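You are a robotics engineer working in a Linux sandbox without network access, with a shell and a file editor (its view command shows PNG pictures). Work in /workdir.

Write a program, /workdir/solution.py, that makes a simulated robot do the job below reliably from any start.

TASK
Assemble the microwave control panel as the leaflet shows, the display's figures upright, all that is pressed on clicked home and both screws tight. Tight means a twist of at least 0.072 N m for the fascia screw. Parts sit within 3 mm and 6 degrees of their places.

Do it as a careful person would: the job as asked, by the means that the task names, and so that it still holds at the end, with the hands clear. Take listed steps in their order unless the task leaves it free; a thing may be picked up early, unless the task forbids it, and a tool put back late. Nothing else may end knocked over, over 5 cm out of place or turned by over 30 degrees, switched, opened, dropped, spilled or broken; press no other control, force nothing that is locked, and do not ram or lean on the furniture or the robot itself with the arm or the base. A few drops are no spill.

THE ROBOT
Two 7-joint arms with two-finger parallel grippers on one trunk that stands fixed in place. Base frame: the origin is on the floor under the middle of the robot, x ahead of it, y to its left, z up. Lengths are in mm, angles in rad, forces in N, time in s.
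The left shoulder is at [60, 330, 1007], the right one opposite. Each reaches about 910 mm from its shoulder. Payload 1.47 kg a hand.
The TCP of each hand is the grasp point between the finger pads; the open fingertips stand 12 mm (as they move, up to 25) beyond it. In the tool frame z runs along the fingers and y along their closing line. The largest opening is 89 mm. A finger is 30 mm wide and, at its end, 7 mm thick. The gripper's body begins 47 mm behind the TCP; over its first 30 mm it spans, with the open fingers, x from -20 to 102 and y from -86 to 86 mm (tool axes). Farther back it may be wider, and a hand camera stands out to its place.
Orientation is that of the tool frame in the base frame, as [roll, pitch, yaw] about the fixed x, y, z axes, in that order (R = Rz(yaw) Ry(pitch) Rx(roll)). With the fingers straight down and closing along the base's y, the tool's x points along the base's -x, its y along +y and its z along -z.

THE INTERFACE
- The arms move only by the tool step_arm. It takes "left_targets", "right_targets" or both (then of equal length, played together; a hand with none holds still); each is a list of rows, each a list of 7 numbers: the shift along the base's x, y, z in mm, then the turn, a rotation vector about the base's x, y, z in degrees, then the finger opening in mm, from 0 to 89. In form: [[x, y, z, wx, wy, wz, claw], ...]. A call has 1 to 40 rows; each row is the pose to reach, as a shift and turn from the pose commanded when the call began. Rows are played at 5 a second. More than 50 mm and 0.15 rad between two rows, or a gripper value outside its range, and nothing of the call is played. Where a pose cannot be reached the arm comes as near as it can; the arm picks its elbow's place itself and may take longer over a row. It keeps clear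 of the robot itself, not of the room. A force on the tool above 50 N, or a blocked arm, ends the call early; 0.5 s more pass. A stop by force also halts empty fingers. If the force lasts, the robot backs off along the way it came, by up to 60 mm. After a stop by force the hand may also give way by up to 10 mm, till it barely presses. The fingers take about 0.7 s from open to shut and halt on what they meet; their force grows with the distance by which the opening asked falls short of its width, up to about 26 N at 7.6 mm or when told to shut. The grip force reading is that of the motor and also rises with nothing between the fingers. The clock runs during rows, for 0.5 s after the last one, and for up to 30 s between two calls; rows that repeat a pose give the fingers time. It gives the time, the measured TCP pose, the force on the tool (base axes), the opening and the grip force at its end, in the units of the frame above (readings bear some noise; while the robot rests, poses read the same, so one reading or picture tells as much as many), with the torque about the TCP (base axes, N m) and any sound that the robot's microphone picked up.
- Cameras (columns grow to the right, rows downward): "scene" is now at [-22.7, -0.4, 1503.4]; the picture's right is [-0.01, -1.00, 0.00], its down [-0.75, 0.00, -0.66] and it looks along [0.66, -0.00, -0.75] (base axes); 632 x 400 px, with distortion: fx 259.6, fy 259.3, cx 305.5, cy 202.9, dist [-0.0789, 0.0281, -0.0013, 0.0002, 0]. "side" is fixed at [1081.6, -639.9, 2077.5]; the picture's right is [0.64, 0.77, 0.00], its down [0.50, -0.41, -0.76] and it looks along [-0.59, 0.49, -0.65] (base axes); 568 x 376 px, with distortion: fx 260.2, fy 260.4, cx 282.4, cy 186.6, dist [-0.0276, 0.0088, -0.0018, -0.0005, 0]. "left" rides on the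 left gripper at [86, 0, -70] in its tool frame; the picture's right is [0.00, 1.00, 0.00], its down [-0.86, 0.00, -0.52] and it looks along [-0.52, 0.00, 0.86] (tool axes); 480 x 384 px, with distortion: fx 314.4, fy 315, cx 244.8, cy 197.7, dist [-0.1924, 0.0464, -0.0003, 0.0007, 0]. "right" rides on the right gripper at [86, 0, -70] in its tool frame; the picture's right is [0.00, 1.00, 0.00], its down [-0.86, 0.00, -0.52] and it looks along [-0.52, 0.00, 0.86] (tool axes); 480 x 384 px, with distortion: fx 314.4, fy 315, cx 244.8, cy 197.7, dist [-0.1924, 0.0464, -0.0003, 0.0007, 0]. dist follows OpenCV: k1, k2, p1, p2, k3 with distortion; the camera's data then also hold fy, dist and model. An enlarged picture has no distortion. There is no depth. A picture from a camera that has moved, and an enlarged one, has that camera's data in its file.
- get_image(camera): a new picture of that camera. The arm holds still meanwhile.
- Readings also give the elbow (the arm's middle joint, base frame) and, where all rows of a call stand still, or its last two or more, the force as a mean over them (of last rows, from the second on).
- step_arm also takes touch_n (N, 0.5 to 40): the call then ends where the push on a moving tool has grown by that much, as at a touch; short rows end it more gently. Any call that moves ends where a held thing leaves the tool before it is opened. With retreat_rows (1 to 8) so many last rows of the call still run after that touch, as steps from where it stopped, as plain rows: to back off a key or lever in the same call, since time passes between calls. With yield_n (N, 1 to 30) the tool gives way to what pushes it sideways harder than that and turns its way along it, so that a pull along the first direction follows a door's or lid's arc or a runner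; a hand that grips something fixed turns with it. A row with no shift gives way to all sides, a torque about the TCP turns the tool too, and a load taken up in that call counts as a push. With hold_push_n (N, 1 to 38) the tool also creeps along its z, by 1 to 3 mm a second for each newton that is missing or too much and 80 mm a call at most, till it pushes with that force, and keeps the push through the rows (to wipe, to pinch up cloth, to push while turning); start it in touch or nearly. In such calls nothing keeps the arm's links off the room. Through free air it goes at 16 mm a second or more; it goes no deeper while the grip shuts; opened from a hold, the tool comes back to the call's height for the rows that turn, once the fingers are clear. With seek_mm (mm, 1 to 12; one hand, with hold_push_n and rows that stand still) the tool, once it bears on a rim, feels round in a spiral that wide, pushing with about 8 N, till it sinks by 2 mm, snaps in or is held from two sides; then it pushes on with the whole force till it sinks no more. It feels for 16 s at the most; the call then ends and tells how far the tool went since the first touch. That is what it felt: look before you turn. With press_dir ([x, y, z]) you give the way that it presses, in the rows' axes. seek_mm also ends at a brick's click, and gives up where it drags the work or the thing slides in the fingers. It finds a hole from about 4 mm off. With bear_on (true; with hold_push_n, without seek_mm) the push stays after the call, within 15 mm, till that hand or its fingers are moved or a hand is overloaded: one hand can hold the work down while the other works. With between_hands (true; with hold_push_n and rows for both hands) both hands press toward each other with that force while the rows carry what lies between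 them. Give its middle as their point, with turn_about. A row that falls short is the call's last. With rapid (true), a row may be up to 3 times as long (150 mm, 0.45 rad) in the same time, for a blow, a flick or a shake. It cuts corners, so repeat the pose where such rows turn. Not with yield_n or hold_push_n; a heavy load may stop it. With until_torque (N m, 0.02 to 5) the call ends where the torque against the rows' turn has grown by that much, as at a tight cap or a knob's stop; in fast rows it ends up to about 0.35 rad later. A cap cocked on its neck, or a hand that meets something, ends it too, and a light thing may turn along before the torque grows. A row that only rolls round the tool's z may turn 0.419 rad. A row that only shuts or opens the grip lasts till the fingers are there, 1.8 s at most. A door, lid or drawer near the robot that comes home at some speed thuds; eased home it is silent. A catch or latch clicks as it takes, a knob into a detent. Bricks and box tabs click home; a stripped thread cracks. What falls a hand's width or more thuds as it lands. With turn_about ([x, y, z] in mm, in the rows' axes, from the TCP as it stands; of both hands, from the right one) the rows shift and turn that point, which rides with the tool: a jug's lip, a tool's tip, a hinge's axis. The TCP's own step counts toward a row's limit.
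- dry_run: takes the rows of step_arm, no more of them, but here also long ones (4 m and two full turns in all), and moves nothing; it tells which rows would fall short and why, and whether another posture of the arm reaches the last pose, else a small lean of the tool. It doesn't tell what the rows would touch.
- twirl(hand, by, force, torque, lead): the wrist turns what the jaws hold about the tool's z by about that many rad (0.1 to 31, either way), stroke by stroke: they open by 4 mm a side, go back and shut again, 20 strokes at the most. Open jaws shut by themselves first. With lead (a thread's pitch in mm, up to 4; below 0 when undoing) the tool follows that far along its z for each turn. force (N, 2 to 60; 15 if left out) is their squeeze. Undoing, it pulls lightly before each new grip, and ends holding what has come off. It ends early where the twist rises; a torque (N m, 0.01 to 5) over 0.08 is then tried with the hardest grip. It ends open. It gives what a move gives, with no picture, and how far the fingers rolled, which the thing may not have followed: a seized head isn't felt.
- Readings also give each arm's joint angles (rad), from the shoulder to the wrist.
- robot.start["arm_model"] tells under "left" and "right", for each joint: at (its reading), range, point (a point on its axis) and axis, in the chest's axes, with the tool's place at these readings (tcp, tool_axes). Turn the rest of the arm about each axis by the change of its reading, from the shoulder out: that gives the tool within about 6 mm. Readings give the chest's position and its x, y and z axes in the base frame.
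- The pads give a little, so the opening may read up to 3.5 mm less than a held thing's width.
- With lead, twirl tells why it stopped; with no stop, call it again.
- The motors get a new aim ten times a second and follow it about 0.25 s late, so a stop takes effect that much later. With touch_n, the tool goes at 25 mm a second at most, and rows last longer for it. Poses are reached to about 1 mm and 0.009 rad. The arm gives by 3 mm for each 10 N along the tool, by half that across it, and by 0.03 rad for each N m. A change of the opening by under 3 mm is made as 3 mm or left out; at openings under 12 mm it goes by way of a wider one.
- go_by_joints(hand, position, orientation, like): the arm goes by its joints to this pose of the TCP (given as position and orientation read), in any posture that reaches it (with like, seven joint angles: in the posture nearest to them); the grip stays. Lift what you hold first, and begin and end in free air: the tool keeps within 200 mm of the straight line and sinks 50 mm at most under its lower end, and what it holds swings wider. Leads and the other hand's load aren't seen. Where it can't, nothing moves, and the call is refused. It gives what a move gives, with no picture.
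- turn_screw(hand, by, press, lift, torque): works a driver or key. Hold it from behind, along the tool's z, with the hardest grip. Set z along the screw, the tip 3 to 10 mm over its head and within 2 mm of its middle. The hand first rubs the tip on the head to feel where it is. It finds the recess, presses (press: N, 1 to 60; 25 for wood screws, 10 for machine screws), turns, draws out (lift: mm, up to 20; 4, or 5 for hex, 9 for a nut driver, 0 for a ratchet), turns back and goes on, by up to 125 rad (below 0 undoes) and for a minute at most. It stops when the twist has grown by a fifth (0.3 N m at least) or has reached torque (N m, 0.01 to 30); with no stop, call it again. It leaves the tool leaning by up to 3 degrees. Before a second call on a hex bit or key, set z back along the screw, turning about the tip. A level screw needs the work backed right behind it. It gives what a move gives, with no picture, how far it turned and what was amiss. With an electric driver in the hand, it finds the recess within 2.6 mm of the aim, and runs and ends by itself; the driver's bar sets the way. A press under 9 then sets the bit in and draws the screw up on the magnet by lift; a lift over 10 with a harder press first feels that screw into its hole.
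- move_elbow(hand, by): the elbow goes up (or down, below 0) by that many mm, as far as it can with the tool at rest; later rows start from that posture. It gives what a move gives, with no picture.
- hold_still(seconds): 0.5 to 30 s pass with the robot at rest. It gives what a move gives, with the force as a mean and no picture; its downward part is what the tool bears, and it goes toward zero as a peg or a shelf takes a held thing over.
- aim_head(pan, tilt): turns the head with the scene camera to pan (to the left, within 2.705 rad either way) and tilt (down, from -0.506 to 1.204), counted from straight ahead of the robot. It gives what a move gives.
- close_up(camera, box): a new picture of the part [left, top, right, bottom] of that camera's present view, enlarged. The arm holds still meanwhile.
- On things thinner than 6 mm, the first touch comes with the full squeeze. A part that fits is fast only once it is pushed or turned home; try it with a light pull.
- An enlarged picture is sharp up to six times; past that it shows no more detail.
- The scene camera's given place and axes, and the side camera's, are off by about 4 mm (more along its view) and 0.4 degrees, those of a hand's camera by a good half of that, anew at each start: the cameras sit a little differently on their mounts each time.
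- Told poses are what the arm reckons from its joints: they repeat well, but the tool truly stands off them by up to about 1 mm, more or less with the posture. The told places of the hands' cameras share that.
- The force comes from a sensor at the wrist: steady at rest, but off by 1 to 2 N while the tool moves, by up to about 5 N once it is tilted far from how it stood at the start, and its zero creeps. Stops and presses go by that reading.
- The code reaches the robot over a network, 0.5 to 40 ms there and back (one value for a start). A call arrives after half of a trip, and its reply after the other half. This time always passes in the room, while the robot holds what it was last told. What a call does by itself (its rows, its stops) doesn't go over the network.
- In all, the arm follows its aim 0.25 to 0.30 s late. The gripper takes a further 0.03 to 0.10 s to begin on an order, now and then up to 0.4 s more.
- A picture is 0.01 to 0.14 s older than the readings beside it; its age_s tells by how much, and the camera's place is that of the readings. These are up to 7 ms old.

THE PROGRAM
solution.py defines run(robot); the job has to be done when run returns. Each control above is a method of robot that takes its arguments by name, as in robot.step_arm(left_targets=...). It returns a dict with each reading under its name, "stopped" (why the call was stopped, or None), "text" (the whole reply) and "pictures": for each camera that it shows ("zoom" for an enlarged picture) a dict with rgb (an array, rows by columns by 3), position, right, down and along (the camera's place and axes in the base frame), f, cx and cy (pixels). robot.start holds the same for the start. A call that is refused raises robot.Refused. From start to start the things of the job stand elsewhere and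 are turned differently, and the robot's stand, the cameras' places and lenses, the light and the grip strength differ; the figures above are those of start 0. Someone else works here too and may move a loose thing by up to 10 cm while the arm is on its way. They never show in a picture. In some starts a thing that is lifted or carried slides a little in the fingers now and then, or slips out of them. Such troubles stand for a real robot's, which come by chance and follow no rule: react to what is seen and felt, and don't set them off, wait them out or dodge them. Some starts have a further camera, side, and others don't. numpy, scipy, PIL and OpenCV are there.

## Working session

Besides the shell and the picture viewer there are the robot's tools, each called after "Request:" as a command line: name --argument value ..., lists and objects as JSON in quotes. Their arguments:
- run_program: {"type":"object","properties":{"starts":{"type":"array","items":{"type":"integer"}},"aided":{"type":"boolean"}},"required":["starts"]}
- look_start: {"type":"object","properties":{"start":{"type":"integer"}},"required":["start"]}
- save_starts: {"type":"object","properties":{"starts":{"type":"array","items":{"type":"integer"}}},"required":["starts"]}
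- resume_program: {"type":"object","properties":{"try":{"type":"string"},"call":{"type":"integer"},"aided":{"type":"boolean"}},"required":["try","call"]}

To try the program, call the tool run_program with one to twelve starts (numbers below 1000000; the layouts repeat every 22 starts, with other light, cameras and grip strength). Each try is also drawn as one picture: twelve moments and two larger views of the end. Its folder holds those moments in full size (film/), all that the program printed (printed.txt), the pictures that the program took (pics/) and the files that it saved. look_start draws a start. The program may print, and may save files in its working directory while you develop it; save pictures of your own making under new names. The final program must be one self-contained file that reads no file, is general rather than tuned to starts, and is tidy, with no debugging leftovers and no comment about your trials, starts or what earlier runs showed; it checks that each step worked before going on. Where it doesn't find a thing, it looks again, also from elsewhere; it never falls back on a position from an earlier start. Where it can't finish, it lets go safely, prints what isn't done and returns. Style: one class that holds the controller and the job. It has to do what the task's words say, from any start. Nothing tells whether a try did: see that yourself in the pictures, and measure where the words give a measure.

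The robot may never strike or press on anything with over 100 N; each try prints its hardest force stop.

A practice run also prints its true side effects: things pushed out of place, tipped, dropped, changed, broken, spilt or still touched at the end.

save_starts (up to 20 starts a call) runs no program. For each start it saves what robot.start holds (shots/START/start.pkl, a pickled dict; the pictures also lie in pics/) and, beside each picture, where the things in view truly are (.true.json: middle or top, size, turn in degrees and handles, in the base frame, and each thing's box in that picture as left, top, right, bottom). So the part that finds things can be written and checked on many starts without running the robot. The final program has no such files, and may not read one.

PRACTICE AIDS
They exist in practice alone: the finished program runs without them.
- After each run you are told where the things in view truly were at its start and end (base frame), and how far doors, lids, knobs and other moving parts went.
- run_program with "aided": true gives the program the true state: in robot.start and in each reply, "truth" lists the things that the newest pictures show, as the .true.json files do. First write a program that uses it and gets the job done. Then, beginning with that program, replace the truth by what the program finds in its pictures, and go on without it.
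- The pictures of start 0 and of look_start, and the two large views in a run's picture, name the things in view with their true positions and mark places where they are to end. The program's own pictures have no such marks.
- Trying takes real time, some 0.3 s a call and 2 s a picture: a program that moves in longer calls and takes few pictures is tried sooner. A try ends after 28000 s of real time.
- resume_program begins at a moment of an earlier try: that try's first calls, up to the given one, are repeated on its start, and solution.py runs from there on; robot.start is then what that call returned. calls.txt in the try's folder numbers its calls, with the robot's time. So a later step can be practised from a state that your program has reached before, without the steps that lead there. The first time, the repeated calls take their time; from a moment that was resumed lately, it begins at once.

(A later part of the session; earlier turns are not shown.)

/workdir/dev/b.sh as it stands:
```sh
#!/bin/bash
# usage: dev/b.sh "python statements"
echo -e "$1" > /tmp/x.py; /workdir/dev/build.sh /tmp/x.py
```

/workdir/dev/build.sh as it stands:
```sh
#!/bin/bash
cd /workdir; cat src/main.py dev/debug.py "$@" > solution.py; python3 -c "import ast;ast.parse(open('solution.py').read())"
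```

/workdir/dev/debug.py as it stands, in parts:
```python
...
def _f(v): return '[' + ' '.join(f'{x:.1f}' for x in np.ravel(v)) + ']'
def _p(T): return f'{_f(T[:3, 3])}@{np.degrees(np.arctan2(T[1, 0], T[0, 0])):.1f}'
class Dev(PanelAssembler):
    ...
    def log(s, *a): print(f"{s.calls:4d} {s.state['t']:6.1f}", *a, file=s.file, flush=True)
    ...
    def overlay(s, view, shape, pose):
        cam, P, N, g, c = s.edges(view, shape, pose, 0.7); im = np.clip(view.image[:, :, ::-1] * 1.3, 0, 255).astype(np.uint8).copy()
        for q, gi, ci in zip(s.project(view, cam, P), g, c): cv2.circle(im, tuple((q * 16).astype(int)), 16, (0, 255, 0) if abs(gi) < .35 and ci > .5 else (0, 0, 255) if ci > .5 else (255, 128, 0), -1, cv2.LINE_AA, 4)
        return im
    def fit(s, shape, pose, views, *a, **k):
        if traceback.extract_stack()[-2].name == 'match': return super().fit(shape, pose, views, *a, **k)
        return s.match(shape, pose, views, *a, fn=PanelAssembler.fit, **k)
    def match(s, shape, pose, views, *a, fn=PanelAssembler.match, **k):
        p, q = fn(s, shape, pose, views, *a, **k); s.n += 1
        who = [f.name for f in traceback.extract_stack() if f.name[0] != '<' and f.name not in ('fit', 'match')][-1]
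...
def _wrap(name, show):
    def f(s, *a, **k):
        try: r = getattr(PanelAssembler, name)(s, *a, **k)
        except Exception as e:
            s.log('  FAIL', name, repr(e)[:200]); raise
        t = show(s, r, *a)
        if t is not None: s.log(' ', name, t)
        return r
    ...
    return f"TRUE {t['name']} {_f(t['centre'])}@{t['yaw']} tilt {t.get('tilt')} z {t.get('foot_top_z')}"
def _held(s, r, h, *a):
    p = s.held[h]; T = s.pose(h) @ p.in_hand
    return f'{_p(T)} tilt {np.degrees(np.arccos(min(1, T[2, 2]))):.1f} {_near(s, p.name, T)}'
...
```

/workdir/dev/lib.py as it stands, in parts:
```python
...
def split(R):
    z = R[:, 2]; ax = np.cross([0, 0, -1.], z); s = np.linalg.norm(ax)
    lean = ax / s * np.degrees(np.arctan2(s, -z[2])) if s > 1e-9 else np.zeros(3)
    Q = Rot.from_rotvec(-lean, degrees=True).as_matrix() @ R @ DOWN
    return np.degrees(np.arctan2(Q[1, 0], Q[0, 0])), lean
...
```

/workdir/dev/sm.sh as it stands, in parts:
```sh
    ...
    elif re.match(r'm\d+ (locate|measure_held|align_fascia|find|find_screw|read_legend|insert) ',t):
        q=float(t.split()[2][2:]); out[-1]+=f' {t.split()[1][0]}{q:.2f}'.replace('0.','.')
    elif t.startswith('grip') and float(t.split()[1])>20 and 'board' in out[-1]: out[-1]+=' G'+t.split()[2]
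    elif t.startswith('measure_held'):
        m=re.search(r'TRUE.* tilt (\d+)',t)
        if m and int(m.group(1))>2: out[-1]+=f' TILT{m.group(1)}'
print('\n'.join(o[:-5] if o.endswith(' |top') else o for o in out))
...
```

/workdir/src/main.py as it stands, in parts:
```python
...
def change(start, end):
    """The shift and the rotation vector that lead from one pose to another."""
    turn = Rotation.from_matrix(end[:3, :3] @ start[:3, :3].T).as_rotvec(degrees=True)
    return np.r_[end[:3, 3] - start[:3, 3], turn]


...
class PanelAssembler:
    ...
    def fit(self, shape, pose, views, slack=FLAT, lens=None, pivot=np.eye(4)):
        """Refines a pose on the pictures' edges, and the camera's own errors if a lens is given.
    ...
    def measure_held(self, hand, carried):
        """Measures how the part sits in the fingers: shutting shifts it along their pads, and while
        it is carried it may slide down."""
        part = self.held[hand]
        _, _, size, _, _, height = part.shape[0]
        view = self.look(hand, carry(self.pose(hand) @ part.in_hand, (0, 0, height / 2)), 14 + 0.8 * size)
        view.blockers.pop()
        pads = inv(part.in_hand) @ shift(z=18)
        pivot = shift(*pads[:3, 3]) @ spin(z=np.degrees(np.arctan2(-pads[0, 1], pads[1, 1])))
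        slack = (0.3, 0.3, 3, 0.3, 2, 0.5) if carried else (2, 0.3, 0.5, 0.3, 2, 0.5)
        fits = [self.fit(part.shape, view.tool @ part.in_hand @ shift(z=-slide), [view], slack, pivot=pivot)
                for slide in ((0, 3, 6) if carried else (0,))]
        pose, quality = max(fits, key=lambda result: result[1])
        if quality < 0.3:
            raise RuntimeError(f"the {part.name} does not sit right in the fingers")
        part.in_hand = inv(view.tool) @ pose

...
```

```bash
cd /workdir && dev/sm.sh runs/053_start22; grep -E "measure_held|plan_press" runs/053_start22/log.txt | cut -c1-190
```

```text
== runs/053_start22  265  343.9   lower err [-0.1 -0.1 0.2 0.0 -0.0 -0.2] F [-0.
resumed:
  85 display: f.74 ink1.32 l0 l.99 m.96 l.66 m.52 m.57 m.94 t7.0 i.73 SNAP p0.6
 112 buzzer: f.93 l8 l.97 m.92 l.71 m.86 m.86 m.17 t0.2 i.68 p0.2 |top r0 l.80 t0.4 h14 SNAP p-1.1
 151 relay: f.96 l0 l.98 m.95 l.78 m.00 m.00 m.00 FAIL(measure_held ('the relay does not sit right in the fingers')) f.75 f.53 l.81 m.00 m.00 m.00 FAIL(measure_held ('the relay does not sit right in the fingers')) t0.3 f.75 f.52 f.96 l0 l.98 m.95 l.79 m.00 m.00 m.00 FAIL(measure_held ('the relay does not sit right in the fingers')) f.74 f.52 l.80 m.00 m.00 m.00 FAIL(measure_held ('the relay does not sit right in the fingers')) t0.2 f.76 f.53 f.96 l0 l.98 m.94 l.79 m.00 m.00 m.00 FAIL(measure_held ('the relay does not sit right in the fingers')) t0.2
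  98  119.5     m021 measure_held q=0.96 [625.3 311.8 740.9]@-60.2 d [0.0 0.0 -0.4 -0.1 -0.0 0.0]
  98  119.5   measure_held [625.3 311.8 740.9]@-60.2 tilt 0.1 TRUE display module [625.0 312.0 752.0]@-60.0 tilt 0 z [740.0, 763.0]
 105  126.5     m023 measure_held q=0.52 [585.6 78.9 802.6]@-71.6 d [0.1 0.0 -1.8 -0.6 -0.1 -0.2]
 105  126.5     m024 measure_held q=0.57 [585.5 79.3 801.8]@-71.7 d [-0.1 0.4 0.4 1.9 0.8 -0.2]
 105  126.5     m025 measure_held q=0.94 [585.5 79.0 799.6]@-71.4 d [-0.1 0.1 1.3 -0.5 0.0 0.0]
 105  126.5   measure_held [585.5 79.0 799.6]@-71.4 tilt 0.5 TRUE display module [586.0 79.0 811.0]@-71.0 tilt 1 z [799.0, 823.0]
 125  155.1     m029 measure_held q=0.92 [640.5 412.4 741.2]@-90.0 d [-0.4 -0.2 -0.1 0.0 -0.2 0.0]
 125  155.1   measure_held [640.5 412.4 741.2]@-90.0 tilt 0.2 TRUE buzzer [641.0 413.0 747.0]@-76.0 tilt 0 z [740.0, 754.0]
 132  163.3     m031 measure_held q=0.86 [651.6 -81.2 804.1]@-71.5 d [-0.0 -0.0 -0.1 -0.0 0.0 0.0]
 132  163.3     m032 measure_held q=0.86 [651.6 -81.2 804.0]@-71.5 d [-0.1 -0.1 2.8 -0.0 0.1 0.0]
 132  163.3     m033 measure_held q=0.17 [651.7 -81.1 795.6]@-71.5 d [0.0 0.1 -2.7 0.1 -0.2 -0.0]
 132  163.3   measure_held [651.6 -81.2 804.1]@-71.5 tilt 0.2 TRUE buzzer [652.0 -81.0 810.0]@-57.0 tilt 0 z [803.0, 817.0]
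 139  176.1   plan_press right tilt 0 [103.3 12.0 55.3]@90.0
 165  212.4     m038 measure_held q=0.95 [592.7 394.2 740.8]@-119.7 d [0.3 -0.2 0.2 -0.4 -0.7 0.0]
 165  212.4   measure_held [592.7 394.2 740.8]@-119.7 tilt 0.9 TRUE plug-in relay [593.0 394.0 749.0]@-120.0 tilt 0 z [740.0, 757.0]
 172  218.7     m040 measure_held q=0.00 [628.1 -11.4 806.0]@-71.6 d [0.1 0.0 0.2 0.0 -0.1 0.0]
 172  218.7     m041 measure_held q=0.00 [628.1 -11.4 806.0]@-71.6 d [0.1 0.0 3.2 0.0 -0.1 0.0]
 172  218.7     m042 measure_held q=0.00 [628.0 -11.4 799.4]@-71.6 d [0.0 0.0 -0.4 0.0 -0.0 0.0]
 172  218.7   FAIL measure_held RuntimeError('the relay does not sit right in the fingers')
 184  231.9     m046 measure_held q=0.00 [628.3 -12.0 804.6]@-71.6 d [0.1 0.0 0.2 0.0 -0.0 0.0]
 184  231.9     m047 measure_held q=0.00 [628.3 -12.0 804.6]@-71.6 d [0.1 0.0 3.2 0.0 -0.1 0.0]
 184  231.9     m048 measure_held q=0.00 [628.2 -12.0 797.6]@-71.6 d [0.0 0.0 -0.8 0.1 -0.1 0.0]
 184  231.9   FAIL measure_held RuntimeError('the relay does not sit right in the fingers')
 209  267.3     m053 measure_held q=0.95 [592.4 394.4 741.2]@-119.6 d [0.0 -0.0 0.3 -0.3 -0.5 -0.0]
 209  267.3   measure_held [592.4 394.4 741.2]@-119.6 tilt 0.6 TRUE plug-in relay [592.0 395.0 749.0]@-120.0 tilt 0 z [740.0, 757.0]
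 216  273.6     m055 measure_held q=0.00 [628.2 -12.6 804.0]@-71.5 d [0.0 0.0 0.1 0.1 -0.1 0.0]
 216  273.6     m056 measure_held q=0.00 [628.2 -12.6 804.0]@-71.5 d [0.0 0.0 3.1 0.1 -0.1 0.0]
 216  273.6     m057 measure_held q=0.00 [628.1 -12.7 798.8]@-71.5 d [-0.0 -0.0 0.8 -0.0 0.1 -0.0]
 216  273.6   FAIL measure_held RuntimeError('the relay does not sit right in the fingers')
 228  286.3     m061 measure_held q=0.00 [628.4 -12.8 804.8]@-71.5 d [0.0 0.0 0.1 0.0 -0.1 0.0]
 228  286.3     m062 measure_held q=0.00 [628.4 -12.8 804.7]@-71.5 d [0.0 0.0 3.1 0.0 -0.1 0.0]
 228  286.3     m063 measure_held q=0.00 [628.4 -12.8 799.2]@-71.5 d [-0.0 -0.0 0.6 -0.0 0.1 0.0]
 228  286.3   FAIL measure_held RuntimeError('the relay does not sit right in the fingers')
 253  323.3     m068 measure_held q=0.94 [592.4 394.8 741.2]@-119.6 d [-0.1 0.1 0.2 -0.5 -0.8 0.0]
 253  323.3   measure_held [592.4 394.8 741.2]@-119.6 tilt 0.9 TRUE plug-in relay [592.0 395.0 749.0]@-120.0 tilt 0 z [740.0, 757.0]
 260  330.4     m070 measure_held q=0.00 [628.1 -11.4 804.9]@-71.5 d [-0.0 0.0 0.1 0.0 0.0 0.0]
 260  330.4     m071 measure_held q=0.00 [628.0 -11.4 804.8]@-71.5 d [-0.0 -0.0 3.1 0.0 0.0 0.0]
 260  330.4     m072 measure_held q=0.00 [628.1 -11.4 798.5]@-71.5 d [0.0 0.0 -0.3 0.0 0.0 0.0]
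 260  330.4   FAIL measure_held RuntimeError('the relay does not sit right in the fingers')
```

```bash
cd /workdir && sed -i 's/slack = (0.3, 0.3, 3, 0.3, 2, 0.5) if carried/slack = (0.4, 0.3, 3, 0.3, 2, 0.5) if carried/; s/for slide in ((0, 3, 6) if carried else (0,))\]/for slide in range(0, 9 if carried else 1, 2)]/' src/main.py && python3 - <<'EOF'
p='/workdir/dev/debug.py'; s=open(p).read()
s=s.replace("""        if traceback.extract_stack()[-2].name == 'match': return super().fit(shape, pose, views, *a, **k)
""","""        if traceback.extract_stack()[-2].name == 'match': return super().fit(shape, pose, views, *a, **k)
        if 'pivot' in k:
            r = super().fit(shape, pose, views, *a, **k); s.fits = getattr(s, 'fits', []) + [(r[1], len(getattr(s, 'fits', [])), r[0], shape, pose, views)]; return r
""")
s=s.replace("""def _held(s, r, h, *a):
""","""def _fits(s):
    fits, s.fits = s.fits, []; q, i, p, shape, _, views = max(fits, key=lambda f: (f[0], -f[1])); s.n += 1
    s.log(f'    m{s.n:03d} measure_held q={q:.2f}', _p(p), 'd', _f(change(fits[0][4], p)), [round(f[0], 2) for f in fits])
    cv2.imwrite(f'm{s.n:03d}.jpg', s.overlay(views[0], shape, p))
def _held(s, r, h, *a):
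    _fits(s)
""")
s=s.replace("            s.log('  FAIL', name","            if name == 'measure_held': _fits(s)\n            s.log('  FAIL', name")
open(p,'w').write(s)
p='/workdir/dev/sm.sh'; s=open(p).read()
s=s.replace(""".replace('0.','.')
""",""".replace('0.','.')
        if 'measure_held' in t:
            dz=float(t.split(' d [')[1].split()[2])
            if abs(dz)>1.2: out[-1]+=f'(dz{dz})'
""")
open(p,'w').write(s)
EOF
dev/b.sh "STOP=10; RESUME='052_start22/cp85'"
```

```text
(no output)
```

Request:
resume_program --try "052_start22" --call 85 --aided true

```text
start 22: the program ran to its end; ended at 306 s after 145 calls; force stops 0; side effects: none; picture: runs/054_start22/film.png
truly, at the start (base frame, mm): panel housing middle [608.0, 13.0, 759.0], turned -72.0 degrees; panel circuit board middle [741.0, 29.0, 768.0], turned -89.0 degrees; panel fascia middle [818.0, 6.0, 755.0], turned -93.0 degrees; display module middle [625.0, 312.0, 751.0], turned -60.0 degrees; plug-in relay middle [672.0, 218.0, 748.0], turned -90.0 degrees; plug-in relay middle [593.0, 395.0, 748.0], turned -120.0 degrees; buzzer middle [641.0, 413.0, 747.0], turned -75.0 degrees; blue panel button middle [744.0, -180.0, 746.0], turned -92.0 degrees; yellow panel button middle [567.0, -229.0, 746.0], turned -113.0 degrees; white panel button middle [641.0, -315.0, 746.0], turned -109.0 degrees; red panel button middle [698.0, -195.0, 746.0], turned -86.0 degrees; green panel button middle [557.0, -271.0, 746.0], turned -89.0 degrees; panel knob middle [688.0, 324.0, 748.0], turned -73.0 degrees; panel knob middle [762.0, 415.0, 748.0], turned -73.0 degrees; fascia screw middle [720.0, -250.0, 757.0], turned -116.0 degrees; fascia screw middle [705.0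, -282.0, 757.0], turned -116.0 degrees
truly, at the end (base frame, mm): panel housing middle [608.0, 13.0, 759.0], turned -72.0 degrees; panel circuit board middle [607.0, 13.0, 774.0], turned -72.0 degrees; panel fascia middle [819.0, 6.0, 755.0], turned -93.0 degrees; display module middle [585.0, 80.0, 770.0], turned -72.0 degrees; plug-in relay middle [639.0, -48.0, 767.0], turned -72.0 degrees; plug-in relay middle [627.0, -12.0, 767.0], turned -72.0 degrees; buzzer middle [651.0, -81.0, 765.0], turned -56.0 degrees; yellow panel button middle [567.0, -229.0, 746.0], turned -113.0 degrees; green panel button middle [557.0, -271.0, 746.0], turned -89.0 degrees; panel knob middle [688.0, 324.0, 748.0], turned -73.0 degrees; panel knob middle [762.0, 415.0, 748.0], turned -73.0 degrees; board rest middle [740.0, 29.0, 745.0], turned -88.0 degrees; fascia screw block middle [712.0, -266.0, 748.0], turned -116.0 degrees; purple screwdriver middle [873.0, -330.0, 755.0], turned 5.0 degrees; leaflet middle [1008.0, 156.0, 873.0], turned -93.0 degrees
```

```bash
cd /workdir && dev/sm.sh runs/054_start22; grep -E "measure_held q|plan_press" runs/054_start22/log.txt | cut -c1-190
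```

```text
== runs/054_start22  230  306.2 CHECKPOINT real 255
resumed:
  85 display: f.74 ink1.32 l0 l.99 m.96 l.68 m.95 t7.8 i.76 SNAP p1.2
 112 buzzer: f.91 l8 l.97 m.94 l.71 m.90 t3.3 i.63 p-0.2 |top r0 l.74 t1.0 h14 SNAP p-0.3
 151 relay: f.96 l0 l.98 m.95 l.79 m.95(dz-2.4) t1.6 i.61 p1.5 |top l0 l.76 t0.9 h14 h20 SNAP p-0.2
 191 relay: f.93 l0 l.98 m.94 l.77 m.94 t0.8 i.60 p0.5 |top l0 l.74 t0.8 h14 h20 SNAP p-0.4
  98  119.5     m021 measure_held q=0.96 [625.0 311.7 740.8]@-60.1 d [0.0 -0.0 -0.4 0.0 -0.0 0.1] [0.96]
 105  126.5     m023 measure_held q=0.95 [585.4 78.8 804.8]@-71.4 d [-0.0 0.0 -0.1 0.0 -0.0 0.0] [0.95, 0.95, 0.95, 0.21, 0.23]
 125  155.2     m027 measure_held q=0.94 [640.3 412.1 740.9]@-90.0 d [-0.7 -0.2 -0.0 0.1 -0.4 -0.0] [0.94]
 132  162.7     m029 measure_held q=0.90 [651.9 -80.9 803.8]@-71.3 d [-0.0 -0.0 -0.2 0.1 -0.2 0.0] [0.87, 0.9, 0.9, 0.18, 0.29]
 139  175.8   plan_press right tilt 0 [103.3 12.0 55.3]@90.0
 165  213.7     m034 measure_held q=0.95 [592.5 394.4 741.1]@-119.7 d [-0.1 0.1 0.3 -0.5 -0.9 0.0] [0.95]
 172  220.4     m036 measure_held q=0.95 [627.5 -11.4 802.2]@-71.7 d [0.1 0.0 -2.4 -0.1 0.3 0.0] [0.95, 0.95, 0.95, 0.42, 0.23]
 179  233.3   plan_press left tilt 0 [30.9 11.0 58.3]@30.0
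 204  268.7     m041 measure_held q=0.94 [672.7 216.7 741.7]@-89.6 d [0.5 0.0 0.3 0.0 -2.6 0.1] [0.94]
 211  275.1     m043 measure_held q=0.94 [639.3 -48.3 805.5]@-71.4 d [0.1 0.0 0.2 0.1 -0.3 0.1] [0.94, 0.94, 0.28, 0.23, 0.23]
 218  287.9   plan_press left tilt 0 [68.6 11.0 58.3]@-0.0
```

```bash
cd /workdir && dev/b.sh "" && cp src/main.py src/main_v4.py
```

```text
(no output)
```

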